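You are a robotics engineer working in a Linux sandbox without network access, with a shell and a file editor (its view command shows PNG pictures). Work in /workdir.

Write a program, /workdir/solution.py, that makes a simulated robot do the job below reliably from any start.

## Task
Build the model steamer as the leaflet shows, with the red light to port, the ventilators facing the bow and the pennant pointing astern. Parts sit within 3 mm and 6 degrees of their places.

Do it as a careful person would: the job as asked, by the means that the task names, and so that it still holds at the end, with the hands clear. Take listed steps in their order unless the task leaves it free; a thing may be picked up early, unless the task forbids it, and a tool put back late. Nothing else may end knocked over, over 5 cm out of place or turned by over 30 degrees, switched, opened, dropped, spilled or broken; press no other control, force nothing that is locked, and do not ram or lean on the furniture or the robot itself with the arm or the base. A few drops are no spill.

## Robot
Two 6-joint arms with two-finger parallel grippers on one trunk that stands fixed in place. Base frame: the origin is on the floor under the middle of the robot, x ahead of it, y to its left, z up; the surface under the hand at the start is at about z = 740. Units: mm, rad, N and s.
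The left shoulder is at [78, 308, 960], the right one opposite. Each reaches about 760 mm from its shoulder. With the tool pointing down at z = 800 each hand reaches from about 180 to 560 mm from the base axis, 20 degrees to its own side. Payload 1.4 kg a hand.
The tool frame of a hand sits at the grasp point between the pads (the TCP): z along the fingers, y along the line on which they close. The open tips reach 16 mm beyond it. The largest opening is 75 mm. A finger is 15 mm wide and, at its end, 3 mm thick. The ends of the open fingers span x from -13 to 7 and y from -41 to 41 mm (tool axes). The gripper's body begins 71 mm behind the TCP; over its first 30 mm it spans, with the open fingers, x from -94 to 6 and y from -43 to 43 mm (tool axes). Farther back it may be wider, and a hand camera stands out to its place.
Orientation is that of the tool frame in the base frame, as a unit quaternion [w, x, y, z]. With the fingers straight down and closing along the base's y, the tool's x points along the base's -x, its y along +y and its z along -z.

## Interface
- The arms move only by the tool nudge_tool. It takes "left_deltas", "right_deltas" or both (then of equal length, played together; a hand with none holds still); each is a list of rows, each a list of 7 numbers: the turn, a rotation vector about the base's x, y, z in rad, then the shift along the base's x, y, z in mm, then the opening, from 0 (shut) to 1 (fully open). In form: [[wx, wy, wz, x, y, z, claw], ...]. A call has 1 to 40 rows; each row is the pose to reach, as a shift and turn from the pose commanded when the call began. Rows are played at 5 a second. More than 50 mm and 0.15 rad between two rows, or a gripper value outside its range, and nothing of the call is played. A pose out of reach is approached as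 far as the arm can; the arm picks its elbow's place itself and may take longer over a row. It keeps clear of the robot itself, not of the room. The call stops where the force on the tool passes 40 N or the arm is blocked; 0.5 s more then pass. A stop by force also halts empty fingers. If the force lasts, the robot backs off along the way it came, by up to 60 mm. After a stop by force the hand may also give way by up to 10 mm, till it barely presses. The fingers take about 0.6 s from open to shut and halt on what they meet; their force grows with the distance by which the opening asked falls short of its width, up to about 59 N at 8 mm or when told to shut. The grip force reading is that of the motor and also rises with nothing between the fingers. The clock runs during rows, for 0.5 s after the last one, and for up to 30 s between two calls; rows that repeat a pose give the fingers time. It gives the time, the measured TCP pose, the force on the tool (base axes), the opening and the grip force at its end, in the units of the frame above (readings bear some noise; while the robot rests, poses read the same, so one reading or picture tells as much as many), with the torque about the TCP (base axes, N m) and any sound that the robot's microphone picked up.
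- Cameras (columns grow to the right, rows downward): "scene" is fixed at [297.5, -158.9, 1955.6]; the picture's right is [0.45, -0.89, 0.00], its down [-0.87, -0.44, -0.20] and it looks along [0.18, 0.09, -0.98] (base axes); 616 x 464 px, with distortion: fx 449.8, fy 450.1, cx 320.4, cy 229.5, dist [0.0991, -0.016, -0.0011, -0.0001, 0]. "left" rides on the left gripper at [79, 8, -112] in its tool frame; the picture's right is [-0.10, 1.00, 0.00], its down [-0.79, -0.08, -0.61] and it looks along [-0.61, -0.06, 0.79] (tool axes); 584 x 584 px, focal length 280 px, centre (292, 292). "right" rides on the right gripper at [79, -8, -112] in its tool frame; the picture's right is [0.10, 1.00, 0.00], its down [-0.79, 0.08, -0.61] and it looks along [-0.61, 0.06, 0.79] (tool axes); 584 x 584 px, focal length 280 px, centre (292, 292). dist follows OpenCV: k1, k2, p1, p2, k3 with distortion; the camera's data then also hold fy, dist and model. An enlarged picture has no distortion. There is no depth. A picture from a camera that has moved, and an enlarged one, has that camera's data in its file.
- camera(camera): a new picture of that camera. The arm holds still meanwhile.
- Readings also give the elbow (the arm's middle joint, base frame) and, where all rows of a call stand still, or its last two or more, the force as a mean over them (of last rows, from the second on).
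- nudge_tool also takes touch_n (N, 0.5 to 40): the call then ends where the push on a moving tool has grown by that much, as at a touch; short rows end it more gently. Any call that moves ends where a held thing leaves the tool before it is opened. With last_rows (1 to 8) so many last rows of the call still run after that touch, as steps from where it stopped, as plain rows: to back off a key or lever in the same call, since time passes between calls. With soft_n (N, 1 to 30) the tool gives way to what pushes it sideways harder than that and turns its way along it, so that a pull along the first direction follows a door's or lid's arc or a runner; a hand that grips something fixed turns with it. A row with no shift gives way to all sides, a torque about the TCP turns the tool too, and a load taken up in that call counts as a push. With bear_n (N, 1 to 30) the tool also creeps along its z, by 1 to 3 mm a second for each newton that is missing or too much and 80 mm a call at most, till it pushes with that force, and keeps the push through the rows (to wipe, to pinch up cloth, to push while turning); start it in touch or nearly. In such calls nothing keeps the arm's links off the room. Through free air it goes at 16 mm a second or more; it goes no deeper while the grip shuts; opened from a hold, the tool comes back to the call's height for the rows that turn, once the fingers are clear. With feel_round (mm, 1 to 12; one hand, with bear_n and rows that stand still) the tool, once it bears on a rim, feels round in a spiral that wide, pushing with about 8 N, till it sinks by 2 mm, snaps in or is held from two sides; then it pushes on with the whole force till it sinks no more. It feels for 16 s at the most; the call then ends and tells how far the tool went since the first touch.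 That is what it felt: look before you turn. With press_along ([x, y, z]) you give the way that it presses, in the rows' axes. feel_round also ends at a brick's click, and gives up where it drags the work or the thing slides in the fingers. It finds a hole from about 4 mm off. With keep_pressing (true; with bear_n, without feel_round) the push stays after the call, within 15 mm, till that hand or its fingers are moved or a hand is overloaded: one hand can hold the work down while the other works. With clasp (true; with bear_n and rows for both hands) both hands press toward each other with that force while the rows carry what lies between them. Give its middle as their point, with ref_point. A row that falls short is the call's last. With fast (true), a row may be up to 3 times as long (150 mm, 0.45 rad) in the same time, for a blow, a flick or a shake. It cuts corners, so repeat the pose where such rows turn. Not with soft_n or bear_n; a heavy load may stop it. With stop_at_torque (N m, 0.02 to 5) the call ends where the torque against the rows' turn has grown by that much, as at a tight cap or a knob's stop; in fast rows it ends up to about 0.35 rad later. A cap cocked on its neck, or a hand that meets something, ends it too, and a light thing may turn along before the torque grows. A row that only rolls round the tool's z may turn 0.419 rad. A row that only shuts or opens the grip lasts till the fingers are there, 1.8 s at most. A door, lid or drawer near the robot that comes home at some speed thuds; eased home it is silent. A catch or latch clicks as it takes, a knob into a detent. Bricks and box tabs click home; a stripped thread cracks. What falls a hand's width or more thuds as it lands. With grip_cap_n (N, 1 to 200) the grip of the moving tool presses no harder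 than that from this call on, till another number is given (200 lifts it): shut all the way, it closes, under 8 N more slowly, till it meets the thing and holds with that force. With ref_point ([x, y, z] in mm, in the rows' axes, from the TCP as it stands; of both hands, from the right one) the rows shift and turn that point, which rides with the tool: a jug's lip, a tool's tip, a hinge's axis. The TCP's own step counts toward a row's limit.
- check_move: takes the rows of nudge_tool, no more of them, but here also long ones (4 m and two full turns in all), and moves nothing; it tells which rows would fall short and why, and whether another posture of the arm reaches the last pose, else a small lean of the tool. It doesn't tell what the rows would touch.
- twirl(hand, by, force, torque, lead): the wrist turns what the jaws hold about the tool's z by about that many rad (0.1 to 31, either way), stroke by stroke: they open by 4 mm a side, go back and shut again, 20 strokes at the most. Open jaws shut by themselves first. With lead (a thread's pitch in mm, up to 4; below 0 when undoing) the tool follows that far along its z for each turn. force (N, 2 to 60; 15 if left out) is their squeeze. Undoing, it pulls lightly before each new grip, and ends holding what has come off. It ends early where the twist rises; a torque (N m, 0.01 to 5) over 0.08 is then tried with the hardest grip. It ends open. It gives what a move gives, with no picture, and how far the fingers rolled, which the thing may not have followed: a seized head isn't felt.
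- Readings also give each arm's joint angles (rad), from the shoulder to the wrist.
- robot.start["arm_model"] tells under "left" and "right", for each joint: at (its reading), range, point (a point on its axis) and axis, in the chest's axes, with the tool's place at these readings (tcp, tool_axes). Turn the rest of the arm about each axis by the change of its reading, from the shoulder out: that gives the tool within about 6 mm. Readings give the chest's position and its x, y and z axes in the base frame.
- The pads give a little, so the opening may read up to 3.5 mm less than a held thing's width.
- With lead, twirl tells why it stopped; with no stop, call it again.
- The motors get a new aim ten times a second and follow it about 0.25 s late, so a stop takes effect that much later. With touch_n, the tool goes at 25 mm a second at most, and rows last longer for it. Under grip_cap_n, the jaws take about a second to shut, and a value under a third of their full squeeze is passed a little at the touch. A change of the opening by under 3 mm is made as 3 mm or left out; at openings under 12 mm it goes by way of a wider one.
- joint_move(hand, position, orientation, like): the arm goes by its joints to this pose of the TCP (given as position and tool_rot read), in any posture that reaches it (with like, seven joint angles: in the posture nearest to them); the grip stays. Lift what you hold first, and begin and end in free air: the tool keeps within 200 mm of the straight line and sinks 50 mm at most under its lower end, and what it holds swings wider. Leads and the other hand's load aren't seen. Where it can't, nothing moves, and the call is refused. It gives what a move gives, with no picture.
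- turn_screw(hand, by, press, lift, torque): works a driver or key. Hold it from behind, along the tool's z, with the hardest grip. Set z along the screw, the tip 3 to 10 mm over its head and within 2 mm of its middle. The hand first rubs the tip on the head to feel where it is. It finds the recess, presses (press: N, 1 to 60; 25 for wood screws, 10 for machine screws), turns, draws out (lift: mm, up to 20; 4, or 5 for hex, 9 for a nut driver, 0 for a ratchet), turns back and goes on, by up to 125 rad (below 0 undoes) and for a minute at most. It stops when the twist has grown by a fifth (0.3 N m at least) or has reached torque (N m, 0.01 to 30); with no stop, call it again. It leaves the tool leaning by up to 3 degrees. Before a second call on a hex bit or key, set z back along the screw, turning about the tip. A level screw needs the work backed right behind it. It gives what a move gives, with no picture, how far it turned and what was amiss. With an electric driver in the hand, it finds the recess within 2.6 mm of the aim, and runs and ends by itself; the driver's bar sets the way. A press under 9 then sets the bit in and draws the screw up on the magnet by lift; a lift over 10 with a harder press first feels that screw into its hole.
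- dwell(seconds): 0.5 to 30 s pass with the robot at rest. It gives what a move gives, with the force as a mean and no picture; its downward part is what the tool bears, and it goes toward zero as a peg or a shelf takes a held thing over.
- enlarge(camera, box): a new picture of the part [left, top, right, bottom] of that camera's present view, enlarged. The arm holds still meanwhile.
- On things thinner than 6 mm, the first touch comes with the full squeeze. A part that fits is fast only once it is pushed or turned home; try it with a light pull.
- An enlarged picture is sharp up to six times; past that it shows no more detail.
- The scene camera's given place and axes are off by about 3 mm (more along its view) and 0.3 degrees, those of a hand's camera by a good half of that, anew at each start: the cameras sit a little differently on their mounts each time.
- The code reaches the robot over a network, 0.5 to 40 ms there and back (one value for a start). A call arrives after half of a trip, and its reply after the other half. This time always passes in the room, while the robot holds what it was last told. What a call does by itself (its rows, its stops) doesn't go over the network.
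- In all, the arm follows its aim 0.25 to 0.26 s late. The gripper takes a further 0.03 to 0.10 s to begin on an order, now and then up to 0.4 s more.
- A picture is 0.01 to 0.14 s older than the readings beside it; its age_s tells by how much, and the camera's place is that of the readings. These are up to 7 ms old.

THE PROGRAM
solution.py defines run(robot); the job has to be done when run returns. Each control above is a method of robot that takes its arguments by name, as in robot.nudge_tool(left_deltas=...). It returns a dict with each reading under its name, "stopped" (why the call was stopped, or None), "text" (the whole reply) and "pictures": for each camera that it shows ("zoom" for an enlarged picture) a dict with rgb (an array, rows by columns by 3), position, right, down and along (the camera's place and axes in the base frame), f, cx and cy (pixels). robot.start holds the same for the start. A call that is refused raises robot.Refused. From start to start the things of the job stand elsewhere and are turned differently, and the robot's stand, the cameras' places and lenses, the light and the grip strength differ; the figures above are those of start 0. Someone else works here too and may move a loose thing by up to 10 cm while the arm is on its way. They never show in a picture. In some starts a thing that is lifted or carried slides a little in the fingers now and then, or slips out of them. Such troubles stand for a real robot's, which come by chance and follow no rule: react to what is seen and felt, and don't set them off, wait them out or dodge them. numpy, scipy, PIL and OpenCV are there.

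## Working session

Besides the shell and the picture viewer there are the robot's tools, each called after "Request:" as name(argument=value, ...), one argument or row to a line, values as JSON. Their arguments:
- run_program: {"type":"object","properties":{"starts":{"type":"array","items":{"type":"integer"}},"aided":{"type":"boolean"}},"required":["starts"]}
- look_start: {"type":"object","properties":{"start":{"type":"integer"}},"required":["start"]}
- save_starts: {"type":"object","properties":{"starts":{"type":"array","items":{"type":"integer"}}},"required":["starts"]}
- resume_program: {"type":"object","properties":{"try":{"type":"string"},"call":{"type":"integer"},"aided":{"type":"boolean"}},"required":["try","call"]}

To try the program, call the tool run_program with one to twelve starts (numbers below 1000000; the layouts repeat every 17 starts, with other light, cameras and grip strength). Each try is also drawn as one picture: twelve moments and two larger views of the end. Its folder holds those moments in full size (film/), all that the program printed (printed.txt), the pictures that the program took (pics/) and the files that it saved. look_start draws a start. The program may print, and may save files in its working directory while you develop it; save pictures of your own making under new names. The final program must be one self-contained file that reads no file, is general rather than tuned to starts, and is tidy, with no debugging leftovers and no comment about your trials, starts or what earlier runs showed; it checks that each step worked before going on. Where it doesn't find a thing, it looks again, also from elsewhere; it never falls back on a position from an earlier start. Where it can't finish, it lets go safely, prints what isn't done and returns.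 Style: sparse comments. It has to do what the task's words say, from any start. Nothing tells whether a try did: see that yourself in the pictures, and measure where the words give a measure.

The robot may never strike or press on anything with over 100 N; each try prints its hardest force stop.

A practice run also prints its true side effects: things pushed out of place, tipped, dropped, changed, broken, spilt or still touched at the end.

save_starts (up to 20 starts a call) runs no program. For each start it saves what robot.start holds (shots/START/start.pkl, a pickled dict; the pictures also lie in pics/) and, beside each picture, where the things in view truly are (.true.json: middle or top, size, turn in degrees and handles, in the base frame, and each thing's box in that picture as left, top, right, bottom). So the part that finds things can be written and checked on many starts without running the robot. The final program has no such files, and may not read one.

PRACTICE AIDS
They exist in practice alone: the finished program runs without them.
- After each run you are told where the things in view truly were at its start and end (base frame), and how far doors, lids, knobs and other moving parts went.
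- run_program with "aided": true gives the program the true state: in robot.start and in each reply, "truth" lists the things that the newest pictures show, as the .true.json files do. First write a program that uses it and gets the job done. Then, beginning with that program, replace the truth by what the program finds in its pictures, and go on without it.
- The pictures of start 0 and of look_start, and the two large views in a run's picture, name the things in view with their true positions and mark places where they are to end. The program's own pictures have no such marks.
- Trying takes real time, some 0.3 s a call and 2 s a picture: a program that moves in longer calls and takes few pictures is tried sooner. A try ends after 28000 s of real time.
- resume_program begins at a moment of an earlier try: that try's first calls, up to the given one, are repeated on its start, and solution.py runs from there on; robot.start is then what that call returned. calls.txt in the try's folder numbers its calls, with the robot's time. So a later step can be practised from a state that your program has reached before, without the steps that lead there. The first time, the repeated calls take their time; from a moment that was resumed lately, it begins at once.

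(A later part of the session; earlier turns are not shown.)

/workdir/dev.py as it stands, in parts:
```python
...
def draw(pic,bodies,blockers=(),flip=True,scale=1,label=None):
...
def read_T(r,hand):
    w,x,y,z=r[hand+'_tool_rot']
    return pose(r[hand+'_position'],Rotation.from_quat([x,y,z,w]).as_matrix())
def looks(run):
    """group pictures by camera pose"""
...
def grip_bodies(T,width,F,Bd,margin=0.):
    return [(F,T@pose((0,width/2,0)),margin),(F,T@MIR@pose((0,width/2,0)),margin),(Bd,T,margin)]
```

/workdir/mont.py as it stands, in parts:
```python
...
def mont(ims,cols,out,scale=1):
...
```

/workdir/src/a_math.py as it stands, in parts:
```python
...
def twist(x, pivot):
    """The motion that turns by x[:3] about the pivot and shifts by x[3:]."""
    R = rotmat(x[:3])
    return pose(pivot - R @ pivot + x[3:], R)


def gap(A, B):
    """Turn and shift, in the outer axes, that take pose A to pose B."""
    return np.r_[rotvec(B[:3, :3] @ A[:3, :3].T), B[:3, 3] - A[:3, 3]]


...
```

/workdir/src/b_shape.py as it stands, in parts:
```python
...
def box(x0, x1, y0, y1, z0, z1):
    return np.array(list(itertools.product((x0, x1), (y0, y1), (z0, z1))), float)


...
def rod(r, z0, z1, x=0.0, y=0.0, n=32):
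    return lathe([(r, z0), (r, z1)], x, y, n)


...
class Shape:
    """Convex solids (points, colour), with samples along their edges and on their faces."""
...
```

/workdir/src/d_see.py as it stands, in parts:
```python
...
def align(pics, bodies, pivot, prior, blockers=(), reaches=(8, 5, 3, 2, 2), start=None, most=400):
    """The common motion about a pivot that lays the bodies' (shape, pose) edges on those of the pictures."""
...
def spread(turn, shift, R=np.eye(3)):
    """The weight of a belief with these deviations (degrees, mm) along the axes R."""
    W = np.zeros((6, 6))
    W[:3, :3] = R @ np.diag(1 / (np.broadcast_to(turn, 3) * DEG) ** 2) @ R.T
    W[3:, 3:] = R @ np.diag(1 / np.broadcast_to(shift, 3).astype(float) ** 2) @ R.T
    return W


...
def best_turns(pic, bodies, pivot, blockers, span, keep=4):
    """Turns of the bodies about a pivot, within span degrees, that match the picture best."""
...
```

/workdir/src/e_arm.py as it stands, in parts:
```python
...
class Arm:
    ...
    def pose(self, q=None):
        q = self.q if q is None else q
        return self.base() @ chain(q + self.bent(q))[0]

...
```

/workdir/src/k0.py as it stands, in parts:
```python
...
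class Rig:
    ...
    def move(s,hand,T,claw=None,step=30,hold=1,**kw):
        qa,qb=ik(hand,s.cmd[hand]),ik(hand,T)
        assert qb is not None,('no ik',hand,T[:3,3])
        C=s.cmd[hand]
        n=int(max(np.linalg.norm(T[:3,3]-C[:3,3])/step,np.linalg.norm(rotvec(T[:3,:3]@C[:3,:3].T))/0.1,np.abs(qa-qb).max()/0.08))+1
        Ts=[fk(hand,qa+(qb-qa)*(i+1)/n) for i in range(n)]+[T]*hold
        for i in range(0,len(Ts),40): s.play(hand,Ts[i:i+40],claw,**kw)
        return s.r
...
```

```bash
cd /workdir && cat dev.py lib0.py dry.py mont.py src/k0.py solution.py | head -330; cat t14.py; ls runs/009_start0 runs/006_start0 shots/0 shots/0/pics start0
```

```text
import sys,json,pickle,glob,os,time
import numpy as np
np.set_printoptions(suppress=True,precision=2,linewidth=190)
for f in ('src/a_math.py','src/b_shape.py','src/d_see.py','pmodels.py'): exec(compile(open(f).read(),f,'exec'))
from lib0 import loadrun
from mont import mont
def loadpic(f):
    d=json.load(open(f.replace('.png','.json')));d['rgb']=cv2.imread(f)[...,::-1]
    p=Picture(d);p.file=f;return p
def build(n,p=None):
    return Shape(MOD[n][0](NS(**(p or PAR[n]))),MOD[n][1])
def draw(pic,bodies,blockers=(),flip=True,scale=1,label=None):
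    im=(255*(np.clip(pic.rgb[...,::-1],0,255)/255.)**.75).astype('u1').copy()
    if scale!=1: im=cv2.resize(im,None,fx=scale,fy=scale,interpolation=cv2.INTER_CUBIC)
    bs=[(b[0],b[1],0.0) for b in bodies]
    for k,(s,T,_) in enumerate(bs):
        _,P,uv,n,d=outline(pic,s,T,[*bs[:k],*bs[k+1:],*blockers],spacing=4/scale,most=2500)
        for u in uv: cv2.circle(im,tuple(np.round(((u+.5)*scale-.5)*16).astype(int)),12,(255,0,255),-1,cv2.LINE_AA,4)
    if flip: im=im[::-1,::-1].copy()
    if label: cv2.putText(im,label,(5,22),0,.7,(0,255,255),2)
    return im
def read_T(r,hand):
    w,x,y,z=r[hand+'_tool_rot']
    return pose(r[hand+'_position'],Rotation.from_quat([x,y,z,w]).as_matrix())
def looks(run):
    """group pictures by camera pose"""
    out=[]
    for e in loadrun(run):
        if 'file' not in e: continue
        p=loadpic(e['file'])
        for o in out[::-1][:3]:
            if o.cam==e['cam'] and np.abs(o.pics[0].read-p.read).max()<.3 and np.abs(o.pics[0].read-p.read)[:3,:3].max()<.002:
                o.pics.append(p);break
        else:
            o=NS(cam=e['cam'],pics=[p],r=e['r'],cmd=e['cmd'],run=run,name=None);out.append(o)
        if 'name' in e:o.name=e['name']
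    return out
if os.path.exists('par.json'):
    for k,v in json.load(open('par.json')).items(): PAR[k].update({a:b for a,b in v.items() if a in PAR[k]})
MIR=np.diag([1.,-1,1,1])
def grip_bodies(T,width,F,Bd,margin=0.):
    return [(F,T@pose((0,width/2,0)),margin),(F,T@MIR@pose((0,width/2,0)),margin),(Bd,T,margin)]
import json,cv2,numpy as np,pickle
from scipy.spatial.transform import Rotation as Rot
def loadcam(path):
    c=json.load(open(path.replace('.png','.json')))
    c={k:(np.array(v) if isinstance(v,list) else v) for k,v in c.items()}
    c['R']=np.array([c['right'],c['down'],c['along']]).T
    return c
def ray(c,u,v):
    K=np.array([[c['f'],0,c['cx']],[0,c.get('fy',c['f']),c['cy']],[0,0,1]])
    p=cv2.undistortPoints(np.array([[[u,v]]],float),K,np.array(c.get('dist',np.zeros(5)),float))[0,0]
    d=c['R']@np.array([p[0],p[1],1]);return d/np.linalg.norm(d)
def onz(c,u,v,z):
    d=ray(c,u,v);return c['position']+d*(z-c['position'][2])/d[2]
def tri(obs):
    A=np.zeros((3,3));b=np.zeros(3)
    for c,u,v in obs:
        d=ray(c,u,v);P=np.eye(3)-np.outer(d,d);A+=P;b+=P@c['position']
    return np.linalg.solve(A,b)
import glob,os
def loadrun(d):
    log=pickle.load(open(d+'/log.pkl','rb'))
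    pics=sorted([p for p in glob.glob(d+'/pics/*.png') if not os.path.basename(p).startswith('000_')],key=lambda p:int(os.path.basename(p).split('_')[0]))
    k=0
    last={}
    for e in log:
        last={**last,**e['r']};e['r']=last
        if e['pics']: e['file']=pics[k];k+=1
    assert k==len(pics),(k,len(pics))
    return log
import pickle,json,sys,runpy,numpy as np,copy
from scipy.spatial.transform import Rotation as Rot
ns=runpy.run_path('solution.py')
class Fake:
    def __init__(s,st):
        s.start=pickle.load(open(f'shots/{st}/start.pkl','rb'))
        s.start['truth']=json.load(open(f'shots/{st}/pics/000_scene.true.json'))['things']
        s.T={h:ns['read_T'](s.start,h) for h in('left','right')}
        s.M={h:np.linalg.inv(s.T[h])@ns['camT'](s.start['pictures'][h]) for h in s.T}
    def rd(s):
        r=dict(s.start);r['pictures']={}
        for h,T in s.T.items():
            j=ns['ik'](h,T);sd=ns['SIDE'][h]
            if j is not None: r[h+'_joint angles']=[sd*j[0],j[1],0,j[2],j[3],sd*j[4]+np.pi/2,sd*j[5]]
            r[h+'_position']=list(T[:3,3]);q=Rot.from_matrix(T[:3,:3]).as_quat();r[h+'_tool_rot']=[q[3],*q[:3]]
        return r
    def nudge_tool(s,**kw):
        for h in s.T:
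            if h+'_deltas' in kw:
                a=np.array([[0]*7]+kw[h+'_deltas']);assert len(a)<=41
                assert np.linalg.norm(np.diff(a[:,3:6],axis=0),axis=1).max()<=(150 if kw.get('fast') else 50)
                assert np.linalg.norm(np.diff(a[:,:3],axis=0),axis=1).max()<=(.45 if kw.get('fast') else .15)
                T=s.T[h];T[:3,3]+=a[-1,3:6];T[:3,:3]=Rot.from_rotvec(a[-1,:3]).as_matrix()@T[:3,:3]
        return s.rd()
    def joint_move(s,hand,position,orientation):
        w,x,y,z=orientation;s.T[hand][:3,3]=position;s.T[hand][:3,:3]=Rot.from_quat([x,y,z,w]).as_matrix();return s.rd()
    def camera(s,camera):
        r=s.rd();p=dict(s.start['pictures'][camera])
        if camera!='scene':
            C=s.T[camera]@s.M[camera];p.update(position=C[:3,3],right=C[:3,0],down=C[:3,1],along=C[:3,2])
        r['pictures']={camera:p};return r
    def enlarge(s,camera,box):
        r=s.camera(camera);r['pictures']={'zoom':r['pictures'][camera]};return r
    def __getattr__(s,n): return lambda **kw:s.rd()
ns['run'](Fake(int(sys.argv[1])))
print('dry ok')
import sys,cv2,numpy as np
def mont(ims,cols,out,scale=1):
    ims=[cv2.imread(i) if isinstance(i,str) else i for i in ims]
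    if scale!=1: ims=[cv2.resize(i,None,fx=scale,fy=scale,interpolation=cv2.INTER_CUBIC if scale>1 else cv2.INTER_AREA) for i in ims]
    h=max(i.shape[0] for i in ims);w=max(i.shape[1] for i in ims)
    rows=(len(ims)+cols-1)//cols
    M=np.zeros((rows*h,cols*w,3),np.uint8)
    for k,i in enumerate(ims):
        r,c=divmod(k,cols);M[r*h:r*h+i.shape[0],c*w:c*w+i.shape[1]]=i
    cv2.imwrite(out,M)
if __name__=='__main__':
    mont(sys.argv[4:],int(sys.argv[2]),sys.argv[1],float(sys.argv[3]))
import math, pickle
import cv2
import numpy as np
from scipy.spatial.transform import Rotation as Rot
np.set_printoptions(suppress=True,precision=2,linewidth=170)
SIDE={'right':1.0,'left':-1.0}
QMIN=np.array([-2.58,-1.535,0.25,-1.535,-1.535,-2.059])
QMAX=np.array([2.58,2.059,3.054,1.535,1.535,2.059])
TIP=np.array([44.0,0,166.35])
def rx(a):
    c,s=math.cos(a),math.sin(a);return np.array([[1,0,0],[0,c,-s],[0,s,c]])
def ry(a):
    c,s=math.cos(a),math.sin(a);return np.array([[c,0,s],[0,1,0],[-s,0,c]])
def rz(a):
    c,s=math.cos(a),math.sin(a);return np.array([[c,-s,0],[s,c,0],[0,0,1]])
def pose(p=(0,0,0),R=None):
    T=np.eye(4);T[:3,3]=p
    if R is not None:T[:3,:3]=R
    return T
def inv(T):
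    return pose(-T[:3,:3].T@T[:3,3],T[:3,:3].T)
def rotvec(R): return Rot.from_matrix(R).as_rotvec()
def rotmat(w): return cv2.Rodrigues(np.asarray(w,float))[0]
def fk(hand,q):
    A=rz(q[0]);R=A@ry(q[1]+q[2]+q[3])@rx(q[4])@rz(q[5])
    w=np.array([20.,0,0])+ry(q[1])@[0,0,264]+ry(q[1]+q[2])@[-60,0,245]+ry(q[1]+q[2]+q[3])@[0,0,74]
    return pose(np.array([60,-300*SIDE[hand],960])+A@w+R@TIP,R)
def ik(hand,T):
    R=T[:3,:3];w=T[:3,3]-R@TIP-[60,-300*SIDE[hand],960]
    a=math.atan2(w[1],w[0]);M=rz(-a)@R
    s=math.atan2(M[0,2],M[2,2])%(2*math.pi)
    b=-math.asin(max(-1,min(1,M[1,2])));r=math.atan2(M[1,0],M[1,1])
    x=math.hypot(w[0],w[1])-20-74*math.sin(s);z=w[2]-74*math.cos(s)
    l2=math.hypot(60,245);c=(x*x+z*z-264**2-l2*l2)/(2*264*l2)
    if abs(c)>1:return None
    e=math.acos(c);q2=math.atan2(x,z)-math.atan2(l2*math.sin(e),264+l2*c);q3=e+math.atan2(60,245)
    q=np.array([a,q2,q3,s-q2-q3,b,r])
    return q if (q>=QMIN).all() and (q<=QMAX).all() else None
def tool(p,yaw=0,tilt=0,lean=0):
    return pose(p,rz(yaw)@ry(math.pi-tilt)@rx(lean))
def read_q(r,hand):
    j=r[hand+'_joint angles'];s=SIDE[hand]
    return np.array([s*j[0],j[1],j[3],j[4],s*(j[5]-math.pi/2),s*j[6]])
def read_T(r,hand):
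    w,x,y,z=r[hand+'_tool_rot']
    return pose(r[hand+'_position'],Rot.from_quat([x,y,z,w]).as_matrix())
class Rig:
    def __init__(s,robot):
        s.robot=robot;s.r=robot.start;s.cmd={h:read_T(s.r,h) for h in SIDE};s.claw={h:1.0 for h in SIDE};s.log=[];s.np=0
    def rec(s,kind,r,**kw):
        if r.get('pictures'): s.np+=1
        s.log.append(dict(kind=kind,r={k:v for k,v in r.items() if k!='pictures'},pics=list(r.get('pictures',{})),cmd={h:T.copy() for h,T in s.cmd.items()},**kw))
    def play(s,hand,Ts,claw=None,**kw):
        if claw is not None:s.claw[hand]=claw
        C=s.cmd[hand]
        rows=[[*map(float,rotvec(T[:3,:3]@C[:3,:3].T)),*map(float,T[:3,3]-C[:3,3]),s.claw[hand]] for T in Ts]
        s.r=s.robot.nudge_tool(**{hand+'_deltas':rows},**kw)
        s.cmd[hand]=Ts[-1].copy();s.rec('move',s.r,hand=hand)
        return s.r
    def move(s,hand,T,claw=None,step=30,hold=1,**kw):
        qa,qb=ik(hand,s.cmd[hand]),ik(hand,T)
        assert qb is not None,('no ik',hand,T[:3,3])
        C=s.cmd[hand]
        n=int(max(np.linalg.norm(T[:3,3]-C[:3,3])/step,np.linalg.norm(rotvec(T[:3,:3]@C[:3,:3].T))/0.1,np.abs(qa-qb).max()/0.08))+1
        Ts=[fk(hand,qa+(qb-qa)*(i+1)/n) for i in range(n)]+[T]*hold
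        for i in range(0,len(Ts),40): s.play(hand,Ts[i:i+40],claw,**kw)
        return s.r
    def cam(s,c):
        r=s.robot.camera(camera=c);s.rec('cam',r,cam=c);return r['pictures'][c]
    def zoom(s,c,box):
        r=s.robot.enlarge(camera=c,box=[int(b) for b in box]);s.rec('zoom',r,cam=c);return r['pictures']['zoom']
    def save(s): pickle.dump(s.log,open('log.pkl','wb'))
def camT(p):
    R=np.array([p['right'],p['down'],p['along']],float).T
    u,_,v=np.linalg.svd(R)
    return pose(p['position'],u@v)
def proj(p,P):
    c=(np.asarray(P,float)-p['position'])@camT(p)[:3,:3]
    return np.stack([p['cx']+p['f']*c[...,0]/c[...,2],p['cy']+p['f']*c[...,1]/c[...,2]],-1)
def lookpose(g,hand,P,yaw,tilt,D,up=0.0):
    M=inv(read_T(g.robot.start,hand))@camT(g.robot.start['pictures'][hand])
    T=tool([0,0,0],yaw,tilt);C=T@M
    v=C[:3,:3]@np.array([0,-math.sin(up),math.cos(up)])
    T[:3,3]=np.array(P)-v*D-C[:3,3]
    return T
import math, pickle
import cv2
import numpy as np
from scipy.spatial.transform import Rotation as Rot
np.set_printoptions(suppress=True,precision=2,linewidth=170)
SIDE={'right':1.0,'left':-1.0}
QMIN=np.array([-2.58,-1.535,0.25,-1.535,-1.535,-2.059])
QMAX=np.array([2.58,2.059,3.054,1.535,1.535,2.059])
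TIP=np.array([44.0,0,166.35])
def rx(a):
    c,s=math.cos(a),math.sin(a);return np.array([[1,0,0],[0,c,-s],[0,s,c]])
def ry(a):
    c,s=math.cos(a),math.sin(a);return np.array([[c,0,s],[0,1,0],[-s,0,c]])
def rz(a):
    c,s=math.cos(a),math.sin(a);return np.array([[c,-s,0],[s,c,0],[0,0,1]])
def pose(p=(0,0,0),R=None):
    T=np.eye(4);T[:3,3]=p
    if R is not None:T[:3,:3]=R
    return T
def inv(T):
    return pose(-T[:3,:3].T@T[:3,3],T[:3,:3].T)
def rotvec(R): return Rot.from_matrix(R).as_rotvec()
def rotmat(w): return cv2.Rodrigues(np.asarray(w,float))[0]
def fk(hand,q):
    A=rz(q[0]);R=A@ry(q[1]+q[2]+q[3])@rx(q[4])@rz(q[5])
    w=np.array([20.,0,0])+ry(q[1])@[0,0,264]+ry(q[1]+q[2])@[-60,0,245]+ry(q[1]+q[2]+q[3])@[0,0,74]
    return pose(np.array([60,-300*SIDE[hand],960])+A@w+R@TIP,R)
def ik(hand,T):
    R=T[:3,:3];w=T[:3,3]-R@TIP-[60,-300*SIDE[hand],960]
    a=math.atan2(w[1],w[0]);M=rz(-a)@R
    s=math.atan2(M[0,2],M[2,2])%(2*math.pi)
    b=-math.asin(max(-1,min(1,M[1,2])));r=math.atan2(M[1,0],M[1,1])
    x=math.hypot(w[0],w[1])-20-74*math.sin(s);z=w[2]-74*math.cos(s)
    l2=math.hypot(60,245);c=(x*x+z*z-264**2-l2*l2)/(2*264*l2)
    if abs(c)>1:return None
    e=math.acos(c);q2=math.atan2(x,z)-math.atan2(l2*math.sin(e),264+l2*c);q3=e+math.atan2(60,245)
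    q=np.array([a,q2,q3,s-q2-q3,b,r])
    return q if (q>=QMIN).all() and (q<=QMAX).all() else None
def tool(p,yaw=0,tilt=0,lean=0):
    return pose(p,rz(yaw)@ry(math.pi-tilt)@rx(lean))
def read_q(r,hand):
    j=r[hand+'_joint angles'];s=SIDE[hand]
    return np.array([s*j[0],j[1],j[3],j[4],s*(j[5]-math.pi/2),s*j[6]])
def read_T(r,hand):
    w,x,y,z=r[hand+'_tool_rot']
    return pose(r[hand+'_position'],Rot.from_quat([x,y,z,w]).as_matrix())
class Rig:
    def __init__(s,robot):
        s.robot=robot;s.r=robot.start;s.cmd={h:read_T(s.r,h) for h in SIDE};s.claw={h:1.0 for h in SIDE};s.log=[];s.np=0
    def rec(s,kind,r,**kw):
        if r.get('pictures'): s.np+=1
        s.log.append(dict(kind=kind,r={k:v for k,v in r.items() if k!='pictures'},pics=list(r.get('pictures',{})),cmd={h:T.copy() for h,T in s.cmd.items()},**kw))
    def play(s,hand,Ts,claw=None,**kw):
        if claw is not None:s.claw[hand]=claw
        C=s.cmd[hand]
        rows=[[*map(float,rotvec(T[:3,:3]@C[:3,:3].T)),*map(float,T[:3,3]-C[:3,3]),s.claw[hand]] for T in Ts]
        s.r=s.robot.nudge_tool(**{hand+'_deltas':rows},**kw)
        s.cmd[hand]=Ts[-1].copy();s.rec('move',s.r,hand=hand)
        return s.r
    def move(s,hand,T,claw=None,step=30,hold=1,**kw):
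        qa,qb=ik(hand,s.cmd[hand]),ik(hand,T)
        assert qb is not None,('no ik',hand,T[:3,3])
        C=s.cmd[hand]
        n=int(max(np.linalg.norm(T[:3,3]-C[:3,3])/step,np.linalg.norm(rotvec(T[:3,:3]@C[:3,:3].T))/0.1,np.abs(qa-qb).max()/0.08))+1
        Ts=[fk(hand,qa+(qb-qa)*(i+1)/n) for i in range(n)]+[T]*hold
        for i in range(0,len(Ts),40): s.play(hand,Ts[i:i+40],claw,**kw)
        return s.r
    def cam(s,c):
        r=s.robot.camera(camera=c);s.rec('cam',r,cam=c);return r['pictures'][c]
    def zoom(s,c,box):
        r=s.robot.enlarge(camera=c,box=[int(b) for b in box]);s.rec('zoom',r,cam=c);return r['pictures']['zoom']
    def save(s): pickle.dump(s.log,open('log.pkl','wb'))
def camT(p):
    R=np.array([p['right'],p['down'],p['along']],float).T
    u,_,v=np.linalg.svd(R)
    return pose(p['position'],u@v)
def proj(p,P):
    c=(np.asarray(P,float)-p['position'])@camT(p)[:3,:3]
    return np.stack([p['cx']+p['f']*c[...,0]/c[...,2],p['cy']+p['f']*c[...,1]/c[...,2]],-1)
def lookpose(g,hand,P,yaw,tilt,D,up=0.0):
    M=inv(read_T(g.robot.start,hand))@camT(g.robot.start['pictures'][hand])
    T=tool([0,0,0],yaw,tilt);C=T@M
    v=C[:3,:3]@np.array([0,-math.sin(up),math.cos(up)])
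    T[:3,3]=np.array(P)-v*D-C[:3,3]
    return T
def jm(g,hand,T):
    x,y,z,w=Rot.from_matrix(T[:3,:3]).as_quat()
    g.r=g.robot.joint_move(hand=hand,position=[float(v) for v in T[:3,3]],orientation=[w,x,y,z]);g.cmd[hand]=T.copy();g.rec('jm',g.r,hand=hand)
def run(robot):
    g=Rig(robot);d=math.radians;rng=np.random.default_rng(0)
    hand='right';T=tool([560,-150,940],d(10),d(40))
    jm(g,hand,T);q0=ik(hand,T)
    D=np.radians([.3,.9,.8,.6,.6,.4])
    def play(qs,**kw):
        g.play(hand,[fk(hand,q) for q in qs],**({'fast':True} if kw['tag']=='dither' else {}));g.log[-1].update(kw)
    for j in range(5):
        for k in range(30):
            q=read_q(g.r,hand);s=np.sign(q0[j]-q[j]+rng.normal()*d(.7));a=s*D[j]*rng.uniform(1,3.5)
            p=q.copy();p[j]+=a
            play([q,p,q,q],tag='pulse',j=j,a=a)
    D=D*[1,1,-1,-1,-1,1]
    for mode,(A,n) in enumerate(((3,12),(3,30),(4,20),(2,20))):
        for k in range(15):
            q=q0+rng.normal(size=6)*d(.7)
            play([q+D*(A-(A-.8)*i/n)*(-1)**i for i in range(n)]+[q,q],tag='dither',mode=mode)
    for k in range(15):
        q=q0+rng.normal(size=6)*d(.7)
        play([q+D*(2.5-1.7*i/32)*(-1)**(i//2) for i in range(32)]+[q,q],tag='dither',mode=4)
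    for e in g.log:e['r'].pop('truth',None)
    g.save()
from dev import *
import runpy
K=runpy.run_path('src/k0.py')
D=pickle.load(open('cal2.pkl','rb'))
def frames(hand,q):
    s=K['SIDE'][hand];o=np.array([60,-300*s,960.]);A=rz(q[0]);out=[(o,A[:,2])]
    p=o+A@[20,0,0];out.append((p,A[:,1]));p=p+A@ry(q[1])@[0,0,264];out.append((p,A[:,1]))
    p=p+A@ry(q[1]+q[2])@[-60,0,245];out.append((p,A[:,1]));R=A@ry(q[1]+q[2]+q[3]);p=p+R@[0,0,74];out.append((p,R[:,0]))
    R=R@rx(q[4]);out.append((p,R[:,2]))
    return out
def cols(hand,d,use):
    fr=frames(hand,d.q);P=d.T[:3,3];R=d.T[:3,:3]
    J=np.array([np.r_[a,np.cross(a,P-p)] for p,a in fr]).T*DEG
    o={}
    for i in range(6): o[f'o{i+1}']=J[:,i]
    # gravity torque from point masses
    ms=[((fr[1][0]+fr[2][0])/2,1.5,2),((fr[2][0]+fr[3][0])/2,1.0,3),(fr[4][0],.6,4),(P-R[:,2]*110-R[:,0]*35,.8,6)]
    tau=[sum(np.cross(c-p,[0,0,-9.81*m])@a for c,m,k in ms if k>i)/1000 for i,(p,a) in enumerate(fr)]
    if 'g' in use:
        for i in (1,2,3,4): o[f'g{i+1}']=J[:,i]*tau[i]
    if 'b' in use:
        for i in range(6): o[f'b{i+1}']=J[:,i]*np.tanh((d.qc-d.q)[i]/DEG/.15)
    if 'B' in use:
        for i in (1,2,3,4): o[f'B{i+1}']=J[:,i]*np.tanh(tau[i]/.1)
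    if 's' in use:
        for i in range(6): o[f's{i+1}']=J[:,i]*(d.q[i]-[0,.5,1.3,1.1,0,0][i])
    if 'm' in use:
        for i in range(3):
            o[f'mr{i}']=np.r_[R[:,i],np.cross(R[:,i],P-d.C[:3,3])]*DEG;o[f'mt{i}']=np.r_[0,0,0,R[:,i]]
    if 'w' in use:
        for i in range(3):
            e=np.eye(3)[i];o[f'wr{i}']=np.r_[e,np.cross(e,P-fr[0][0])]*DEG;o[f'wt{i}']=np.r_[0,0,0,e]
    return o
for use in ('','m','mg','mb','mgb','mgB','mgs','mgw','mgwb','mgwbs'):
  for hand,L in D.items():
    Wt=np.array([1/DEG/.1]*3+[1/.5]*3)
    A=np.vstack([np.array(list(cols(hand,d,use).values())).T*Wt[:,None] for d in L]);names=list(cols(hand,L[0],use))
    y=np.concatenate([gap(d.T,d.C@inv(d.M))*Wt for d in L])
    w=np.ones(len(y))
    for it in range(5):
        x=np.linalg.solve(A.T@(A*w[:,None])+np.eye(A.shape[1])/9,A.T@(w*y));r=y-A@x;w=1/(1+(r/3)**2)
    r=(r.reshape(-1,6)/Wt)*[57.3,57.3,57.3,1,1,1]
    print(use,hand,'mad',1.48*np.median(np.abs(r),0),'max',np.abs(r).max(0));print('    ',' '.join(f'{n}={v:.2f}' for n,v in zip(names,x)))
runs/006_start0:
calls.txt
film
film.png
log.pkl
pics
printed.txt
solution.py

runs/009_start0:
calls.txt
film
film.png
log.pkl
pics
printed.txt
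solution.py

shots/0:
pics
start.pkl

shots/0/pics:
000_left.json
000_left.png
000_left.true.json
000_right.json
000_right.png
000_right.true.json
000_scene.json
000_scene.png
000_scene.true.json

start0:
pics
```

View /workdir/start0/pics/000_scene.png

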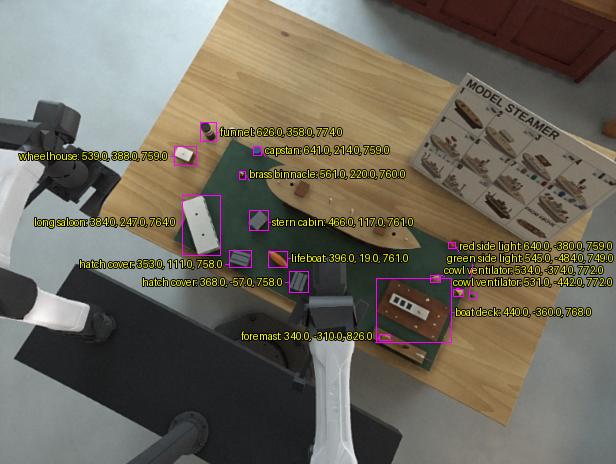

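```bash
cd /workdir && ls v runs/006_start0/pics runs/004_start0/pics | head -250; cat pmodels.py | tail -40; cat par.json | python3 -c "import json,sys;d=json.load(sys.stdin);[print(k,{a:round(b,1) for a,b in v.items()}) for k,v in d.items() if k in('finger','body','grip','gripper')]; print(d.keys())"; cat e3.py
```

```text
runs/004_start0/pics:
000_left.json
000_left.png
000_right.json
000_right.png
000_scene.json
000_scene.png
002_left.json
002_left.png
003_zoom.json
003_zoom.png
006_left.json
006_left.png
007_zoom.json
007_zoom.png
009_left.json
009_left.png
010_zoom.json
010_zoom.png
013_right.json
013_right.png
014_zoom.json
014_zoom.png
017_right.json
017_right.png
018_zoom.json
018_zoom.png
020_right.json
020_right.png
021_zoom.json
021_zoom.png
024_left.json
024_left.png
025_zoom.json
025_zoom.png
028_left.json
028_left.png
029_zoom.json
029_zoom.png
031_left.json
031_left.png
032_zoom.json
032_zoom.png
035_left.json
035_left.png
036_zoom.json
036_zoom.png
039_left.json
039_left.png
040_zoom.json
040_zoom.png
042_left.json
042_left.png
043_zoom.json
043_zoom.png
046_left.json
046_left.png
047_zoom.json
047_zoom.png
050_left.json
050_left.png
051_zoom.json
051_zoom.png
053_left.json
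053_left.png
054_zoom.json
054_zoom.png
057_left.json
057_left.png
058_zoom.json
058_zoom.png
061_left.json
061_left.png
062_zoom.json
062_zoom.png
064_left.json
064_left.png
065_zoom.json
065_zoom.png
068_left.json
068_left.png
069_zoom.json
069_zoom.png
071_left.json
071_left.png
072_zoom.json
072_zoom.png
075_left.json
075_left.png
076_zoom.json
076_zoom.png
078_right.json
078_right.png
079_zoom.json
079_zoom.png
082_right.json
082_right.png
083_zoom.json
083_zoom.png
085_right.json
085_right.png
086_zoom.json
086_zoom.png
089_right.json
089_right.png
090_zoom.json
090_zoom.png
092_left.json
092_left.png
094_zoom.json
094_zoom.png
097_left.json
097_left.png
098_zoom.json
098_zoom.png
100_left.json
100_left.png
101_zoom.json
101_zoom.png
104_left.json
104_left.png
105_zoom.json
105_zoom.png
107_left.json
107_left.png
108_zoom.json
108_zoom.png
111_left.json
111_left.png
112_zoom.json
112_zoom.png
114_right.json
114_right.png
115_zoom.json
115_zoom.png
117_right.json
117_right.png
118_zoom.json
118_zoom.png
121_right.json
121_right.png
122_zoom.json
122_zoom.png
124_right.json
124_right.png
125_zoom.json
125_zoom.png
127_right.json
127_right.png
128_zoom.json
128_zoom.png
131_right.json
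131_right.png
132_zoom.json
132_zoom.png
134_right.json
134_right.png
135_zoom.json
135_zoom.png
138_right.json
138_right.png
139_zoom.json
139_zoom.png
141_right.json
141_right.png
142_zoom.json
142_zoom.png
144_right.json
144_right.png
145_zoom.json
145_zoom.png
148_right.json
148_right.png
149_zoom.json
149_zoom.png
151_right.json
151_right.png
152_zoom.json
152_zoom.png
154_right.json
154_right.png
155_zoom.json
155_zoom.png
158_right.json
158_right.png
159_zoom.json
159_zoom.png
161_right.json
161_right.png
162_zoom.json
162_zoom.png
164_left.json
164_left.png
165_zoom.json
165_zoom.png
168_left.json
168_left.png
169_zoom.json
169_zoom.png
171_left.json
171_left.png
172_zoom.json
172_zoom.png
174_right.json
174_right.png
175_zoom.json
175_zoom.png
178_right.json
178_right.png
179_zoom.json
179_zoom.png
181_right.json
181_right.png
182_zoom.json
182_zoom.png
184_right.json
184_right.png
185_zoom.json
185_zoom.png
188_right.json
188_right.png
189_zoom.json
189_zoom.png
191_right.json
191_right.png
192_zoom.json
192_zoom.png
194_right.json
194_right.png
195_zoom.json
195_zoom.png
198_right.json
198_right.png
199_zoom.json
199_zoom.png
201_right.json
201_right.png
202_zoom.json
202_zoom.png
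204_right.json
204_right.png
205_zoom.json
205_zoom.png
207_right.json
207_right.png
208_zoom.json
208_zoom.png
211_right.json
211_right.png
212_zoom.json
    z=[0,p.z0,p.z1,p.z2,p.z3,p.h]
    return [(rod(p.r,a,b),c) for a,b,c in zip(z,z[1:],('dark','white','red','white','dark'))]
@model(.4,r=7.5,z0=12.,r1=6.8,z1=15.5,r2=5.,z2=18.2,r3=2.5,z3=19.7,h=20.)
def binnacle(p):
    return [(lathe([(p.r,0),(p.r,p.z0),(p.r1,p.z1),(p.r2,p.z2),(p.r3,p.z3),(.5,p.h)]),'brass')]
@model(.4,r0=8.5,z0=4.,r1=7.2,z1=9.,r2=8.,z2=14.,r=11.,h=19.)
def capstan(p):
    return [(lathe([(p.r0,0),(p.r0,p.z0),(p.r1,p.z1),(p.r1-.5,p.z2)]),'blue'),(rod(p.r,p.z2,p.h),'blue')]
@model(.4,r=6.5,z0=3.,z1=14.,r1=3.,h=19.)
def light(p):
    return [(rod(p.r,0,p.z0),'brass'),(lathe([(p.r,p.z0),(p.r,p.z1),(p.r1,p.h)]),'red')]
@model(.4,r=9.,h=16.,hr=3.8)
def barrel(p):
    return [(rod(p.r,0,p.h),'white'),(rod(p.hr,-.1,p.h+.1),'dark')]
@model(.5,r=6.,h=32.,cz=35.,x0=-7.,r0=2.5,x1=-5.,r1=5.8,x2=0.,r2=8.,x3=8.,r3=9.,mr=7.7,pitch=0.)
def vent(p):
    T=pose((0,0,p.cz),ry(math.pi/2-p.pitch/20))
    return [(rod(p.r,0,p.h),'yellow'),(apply(T,lathe([(p.r0,p.x0),(p.r1,p.x1),(p.r2,p.x2),(p.r3,p.x3)])),'yellow'),(apply(T,rod(p.mr,p.x3-.1,p.x3+.2)),'red')]
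BX=[0,10,19,26,30.5]
@model(.7,bl=44.,bw=12.,bh=8.,l=33.,g=19.,top=22.,tip=21.,**{f'w{i}':w for i,w in enumerate([10.,9.5,7.8,5.2,2.6])},mid=.85,mz=13.,ml=31.,low=.45,lz=8.,ll=26.)
def boat(p):
    W=[getattr(p,f'w{i}') for i in range(5)]
    ring=lambda z,k,l:[(s*x*l/33,w*k,z) for x,w in zip(BX+[33],W+[.3]) for s in(1,-1)]
    return [(block(p.bl,p.bw,0,p.bh),'brown'),(mirrored(ring(p.g,1,p.l)+ring(p.mz,p.mid,p.ml)+ring(p.lz,p.low,p.ll)),'white'),
       (mirrored(ring(p.g,1,p.l)+[(s*10,.5,p.top) for s in(1,-1)]+[(s*(p.l-2.5),.3,p.tip) for s in(1,-1)]),'orange')]
@model(.8,r=4.6,z0=113.,z1=116.,cr=7.,tr=3.3,h=153.)
def foremast(p):
    return [(lathe([(p.r-1.5,0),(p.r,1.5),(p.r,p.z0)]),'yellow'),(rod(p.cr,p.z0,p.z1),'yellow'),(lathe([(p.tr,p.z1),(p.tr,p.h-1.5),(p.tr-1.5,p.h)]),'yellow')]
@model(.8,r=4.8,z0=104.,tr=2.8,h=145.)
def mainmast(p):
    return [(lathe([(p.r-1.5,0),(p.r,1.5),(p.r,p.z0)]),'orange'),(lathe([(p.r,p.z0),(p.tr,p.h)]),'dark')]
@model(.6,r=2.8,h=74.,z0=52.,z1=72.,zt=62.,l=34.,t=.5)
def flag(p):
    return [(lathe([(p.r-1,0),(p.r,1),(p.r,p.h)]),'white'),(mirrored([(p.r,p.t,p.z0),(p.r,p.t,p.z1),(p.l,p.t,p.zt)]),'red')]
@model(1.5,x1=6.,x0=-4.,zt=16.,tt=3.,y0=0.,zk=-6.,xk1=6.5,xk0=-22.,tk=9.,yk=0.,zb=-66.,xb1=7.,xb0=-62.,zb0=-50.,tb=32.,yb=1.5,tb0=32.)
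def finger(p):
    knee=[(p.xk1,p.yk,p.zk),(p.xk0,p.yk,p.zk),(p.xk1,p.tk,p.zk),(p.xk0,p.tk,p.zk)]
    return [(np.array([(p.x1,p.y0,p.zt),(p.x0,p.y0,p.zt),(p.x1,p.tt,p.zt),(p.x0,p.tt,p.zt)]+knee),'dark'),
      (np.array(knee+[(p.xb1,p.yb,p.zb),(p.xb1,p.tb,p.zb),(p.xb0,p.yb,p.zb0),(p.xb0,p.tb0,p.zb0),(p.xb0,p.yb,p.zb),(p.xb0,p.tb0,p.zb)]),'dark')]
def body(): return [(box(-94,7,-50,50,-101,-62),'dark'),(rod(30,-170,-101,-44),'dark')]
finger {'x1': 6.7, 'x0': -5.2, 'zt': 16.0, 'tt': 2.9, 'y0': 0.0, 'zk': -2.6, 'xk1': 7.2, 'xk0': -20.2, 'tk': 4.4, 'yk': 0.0, 'zb': -60.5, 'xb1': 9.1, 'xb0': -60.9, 'zb0': -50.2, 'tb': 25.3, 'yb': 2.9, 'tb0': 28.6}
dict_keys(['room', 'saloon', 'deck', 'wheelhouse', 'cabin', 'hatch', 'funnel', 'binnacle', 'capstan', 'light', 'barrel', 'vent', 'boat', 'foremast', 'mainmast', 'flag', 'finger'])
def run(robot):
    g=Rig(robot);d=math.radians
    g.move('left',tool([180,560,1030],d(60),d(15)));g.move('right',tool([180,-560,1030],d(-60),d(15)))
    p=g.cam('scene')
    fm=[t for t in robot.start['truth'] if t['name']=='foremast'][0]['centre']
    o=np.array([fm[0]-340,fm[1]+310,0]);print(o)
    for P,hw in (([580,60,830],110),([580,-80,830],110),([580,-220,830],110),([580,-80,800],260),([480,150,750],260),([480,-300,750],260),([340,-360,800],110),([850,-300,850],300)):
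        P=np.array(P)+o;u=proj(p,P);w=p['f']*hw/np.linalg.norm(P-p['position'])
        g.zoom('scene',[max(0,u[0]-w),max(0,u[1]-w*.75),min(616,u[0]+w),min(464,u[1]+w*.75)])
    if abs(robot.start['pictures']['scene']['position'][0]-297.5)<1:
        def shot(hand,P,hw):
            p=g.cam(hand);u=proj(p,P);w=max(49,p['f']*hw/np.linalg.norm(np.array(P)-p['position']));u=np.clip(u,w,584-w)
            g.zoom(hand,[u[0]-w,u[1]-w,u[0]+w,u[1]+w])
        for yl,tl,claw in ((0,0,1),(0,0,0.3),(-60,0,0.3),(-60,0,0),(30,0,1)):
            g.move('left',tool([340,80,960],d(yl),d(tl)),claw=claw,hold=5)
            g.move('right',lookpose(g,'right',[340,80,980],d(90),d(40),300,0.0))
            shot('right',[340,80,1020],130);shot('right',[340,80,970],40);shot('left',[340,80,960],45)
        g.move('left',tool([300,400,1000]),claw=1)
        for P,yaw,tilt,D,up,hand in (([396,19,761],45,35,230,0.15,'right'),([396,19,761],75,35,230,0.15,'right'),([408,-158,761],75,30,230,0.2,'right')):
            T=lookpose(g,hand,P,d(yaw),d(tilt),D,up);print(T[:3,3],ik(hand,T))
        g.move('right',tool([400,-150,960],0,d(20)))
        for T,Ps in ((tool([450,-130,830],d(10),d(30)),([[580,-80,800],150],[[580,-250,800],70])),(tool([450,-130,830],d(-30),d(30)),([[534,-374,772],30],[[531,-442,772],30],[[640,-380,760],20],[[440,-360,765],100])),(tool([450,-130,830],d(-55),d(30)),([[534,-374,772],30],[[531,-442,772],30],[[440,-360,765],100]))):
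            g.move('right',T)
            for P,hw in Ps: shot('right',P,hw)
        g.move('right',tool([400,-150,960],0,d(20)));g.move('right',tool([300,-200,1000]))
        g.move('left',tool([400,130,930],d(-45),d(20)))
        for T,Ps in ((tool([400,100,815],d(-70),d(30)),([[396,19,761],45],[[408,-158,761],45])),(tool([440,30,815],d(-110),d(25)),([[408,-158,761],45],)),(tool([400,30,815],d(-20),d(30)),([[396,19,761],45],[[580,0,800],150])),(tool([500,200,815],d(0),d(35)),([[641,214,760],20],[[561,220,760],20],[[580,100,800],70]))):
            if ik('left',T) is None: print('no',T[:3,3]);continue
            g.move('left',T)
            for P,hw in Ps: shot('left',P,hw)
    g.save()
```

```bash
cd /workdir && ls runs/006_start0/pics/*.png | tr '\n' ' '; ls v; python3 - <<'E'
from dev import *
fs=sorted(glob.glob('runs/006_start0/pics/*.png'))
fs=[f for f in fs if 17<=int(os.path.basename(f)[:3])<=56]
print([os.path.basename(f) for f in fs])
sel=[f for f in fs if 'zoom' in f]
ims=[]
for f in sel[0::3]+sel[1::3][:3]:
    im=cv2.imread(f)[::-1,::-1];im=(255*(im/255.)**.6).astype('u1').copy();cv2.putText(im,os.path.basename(f),(5,22),0,.7,(0,255,255),2);ims.append(im)
mont(ims,4,'v/a.png',.8)
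E
```

```text
runs/006_start0/pics/000_left.png runs/006_start0/pics/000_right.png runs/006_start0/pics/000_scene.png runs/006_start0/pics/004_scene.png runs/006_start0/pics/005_zoom.png runs/006_start0/pics/006_zoom.png runs/006_start0/pics/007_zoom.png runs/006_start0/pics/008_zoom.png runs/006_start0/pics/009_zoom.png runs/006_start0/pics/010_zoom.png runs/006_start0/pics/011_zoom.png runs/006_start0/pics/012_zoom.png runs/006_start0/pics/017_right.png runs/006_start0/pics/018_zoom.png runs/006_start0/pics/019_right.png runs/006_start0/pics/020_zoom.png runs/006_start0/pics/021_left.png runs/006_start0/pics/022_zoom.png runs/006_start0/pics/025_right.png runs/006_start0/pics/026_zoom.png runs/006_start0/pics/027_right.png runs/006_start0/pics/028_zoom.png runs/006_start0/pics/029_left.png runs/006_start0/pics/030_zoom.png runs/006_start0/pics/034_right.png runs/006_start0/pics/035_zoom.png runs/006_start0/pics/036_right.png runs/006_start0/pics/037_zoom.png runs/006_start0/pics/038_left.png runs/006_start0/pics/039_zoom.png runs/006_start0/pics/042_right.png runs/006_start0/pics/043_zoom.png runs/006_start0/pics/044_right.png runs/006_start0/pics/045_zoom.png runs/006_start0/pics/046_left.png runs/006_start0/pics/047_zoom.png runs/006_start0/pics/051_right.png runs/006_start0/pics/052_zoom.png runs/006_start0/pics/053_right.png runs/006_start0/pics/054_zoom.png runs/006_start0/pics/055_left.png runs/006_start0/pics/056_zoom.png runs/006_start0/pics/062_right.png runs/006_start0/pics/063_zoom.png runs/006_start0/pics/064_right.png runs/006_start0/pics/065_zoom.png runs/006_start0/pics/067_right.png runs/006_start0/pics/068_zoom.png runs/006_start0/pics/069_right.png runs/006_start0/pics/070_zoom.png runs/006_start0/pics/071_right.png runs/006_start0/pics/072_zoom.png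 runs/006_start0/pics/073_right.png runs/006_start0/pics/074_zoom.png runs/006_start0/pics/077_right.png runs/006_start0/pics/078_zoom.png runs/006_start0/pics/079_right.png runs/006_start0/pics/080_zoom.png runs/006_start0/pics/081_right.png runs/006_start0/pics/082_zoom.png runs/006_start0/pics/088_left.png runs/006_start0/pics/089_zoom.png runs/006_start0/pics/090_left.png runs/006_start0/pics/092_zoom.png runs/006_start0/pics/094_left.png runs/006_start0/pics/095_zoom.png runs/006_start0/pics/098_left.png runs/006_start0/pics/099_zoom.png runs/006_start0/pics/100_left.png runs/006_start0/pics/101_zoom.png runs/006_start0/pics/103_left.png runs/006_start0/pics/104_zoom.png runs/006_start0/pics/105_left.png runs/006_start0/pics/106_zoom.png runs/006_start0/pics/107_left.png runs/006_start0/pics/108_zoom.png a.png
b.png
s0.png
s1.png
s2.png
s3.png
['017_right.png', '018_zoom.png', '019_right.png', '020_zoom.png', '021_left.png', '022_zoom.png', '025_right.png', '026_zoom.png', '027_right.png', '028_zoom.png', '029_left.png', '030_zoom.png', '034_right.png', '035_zoom.png', '036_right.png', '037_zoom.png', '038_left.png', '039_zoom.png', '042_right.png', '043_zoom.png', '044_right.png', '045_zoom.png', '046_left.png', '047_zoom.png', '051_right.png', '052_zoom.png', '053_right.png', '054_zoom.png', '055_left.png', '056_zoom.png']
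```

View /workdir/v/a.png

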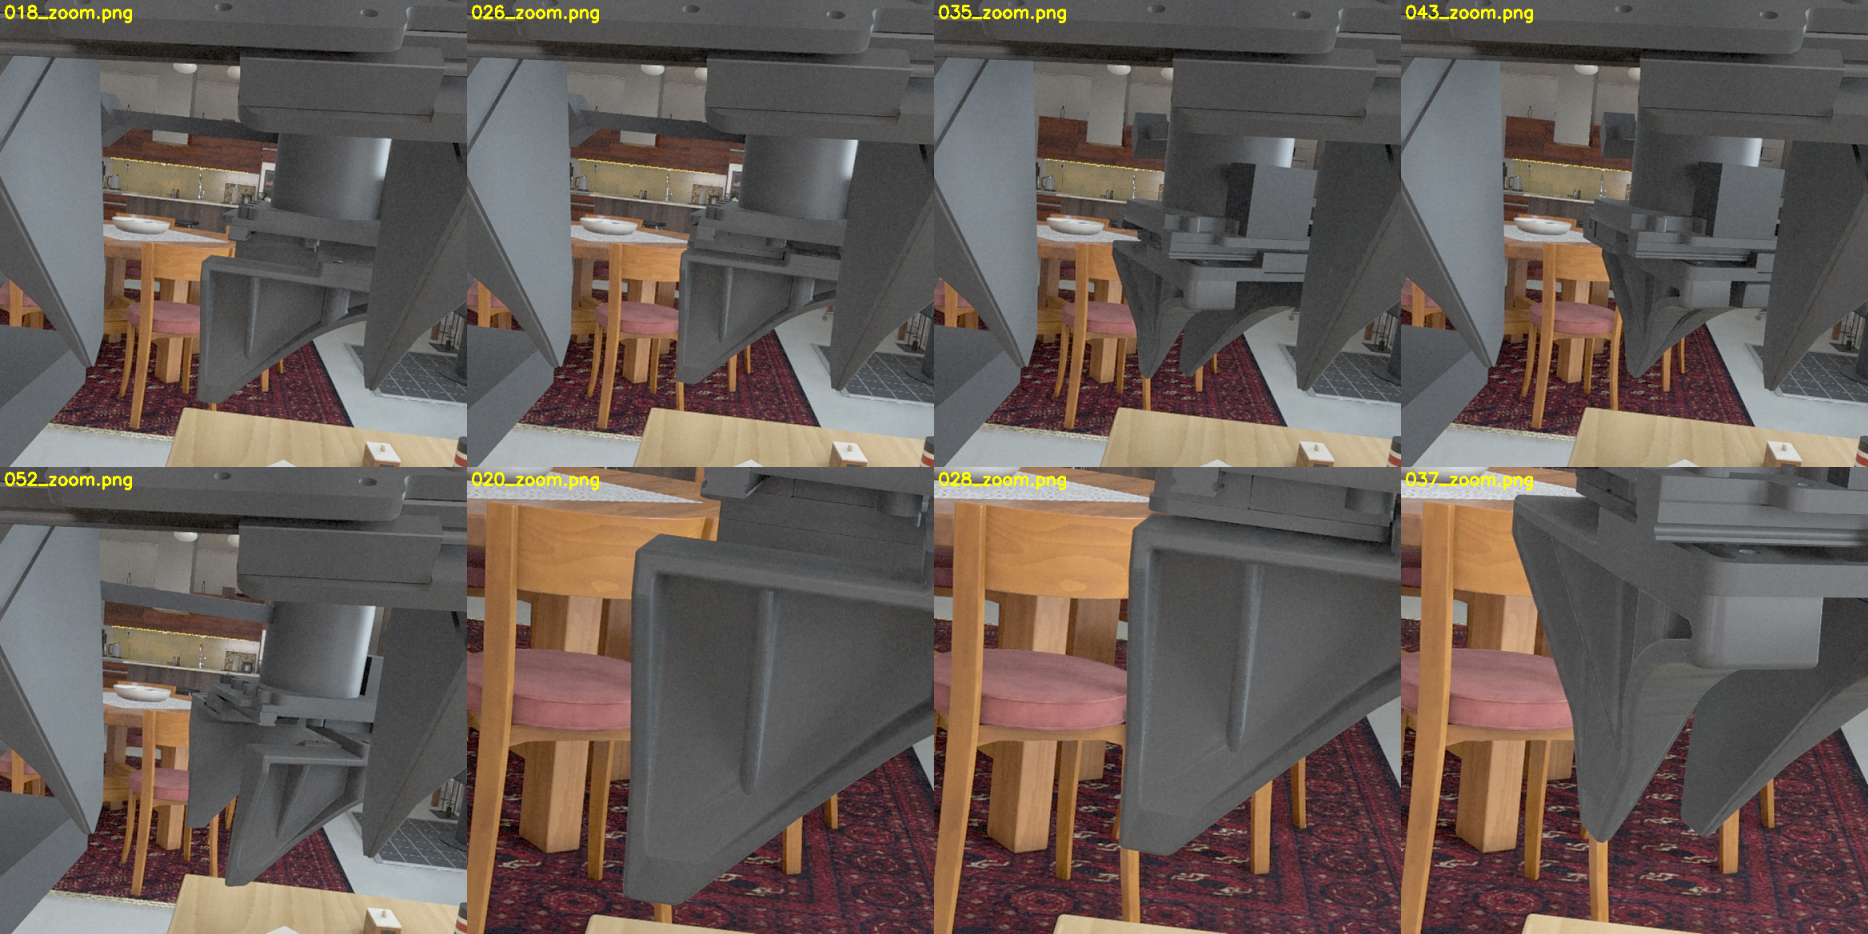

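```bash
cd /workdir && cat > t19.py <<'E'
from dev import *
L=looks('runs/006_start0')
def finger():
    tip=[(x,y,16) for x in(6.7,-5.2) for y in(0,2.9)]
    knee=[(x,y,-2.6) for x in(7.0,-20.2) for y in(0,4.6)]
    root=[(7.5,0,-58),(7.5,13,-58),(-58,0,-58),(-58,13,-58),(-58,0,-34),(-58,12,-34)]
    return [(np.array(tip+knee),'dark'),(np.array(knee+root),'dark'),(box(-92,-58,-8,13,-60,-43),'dark')]
F=Shape(finger());B=Shape([(box(-94,6,-43,43,-101,-60),'dark'),(rod(29,-170,-101,-44),'dark')])
ims=[]
x0=None
for l in L:
    n=int(os.path.basename(l.pics[0].file)[:3])
    if l.cam=='right' and 17<=n<=56:
        T=read_T(l.r,'left');w=l.r['left_grip_width']
        bs=[(s,t) for s,t,_ in grip_bodies(T,w,F,B)]
        pic=l.pics[1]
        best=None
        for t in best_turns(pic,bs[:2],pic.T[:3,3],[],7):
            m=twist(np.r_[t,0,0,0],pic.T[:3,3]);x=gap(pose(T[:3,3]),m@pose(T[:3,3]))
            f=align([l.pics[1]],bs[:2],T[:3,3],spread(4,15),reaches=(20,14,8,5,3,2),start=x)
            if best is None or f.support>best.support:best=f
        print(n,w,best.support,gap(T,best.move@T)*[57,57,57,1,1,1])
        ims.append(draw(pic,[(s,best.move@t) for s,t in bs],scale=1.2))
        if n in(34,42):ims.append(draw(l.pics[3],[(s,best.move@t) for s,t in bs],scale=1.2))
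mont(ims[:6],3,'v/a.png',.9)
E
python3 t19.py
```

```text
17 75.0 0.3114721393793956 [ -5.37   1.8    8.05 -31.11 -16.87 -23.45]
34 22.8 0.2552921256031553 [ -9.54  -0.08   2.88 -18.2  -11.44 -39.94]
51 75.0 0.2369878112939133 [  0.08  -2.03   7.09 -33.5    1.48  -2.6 ]
```

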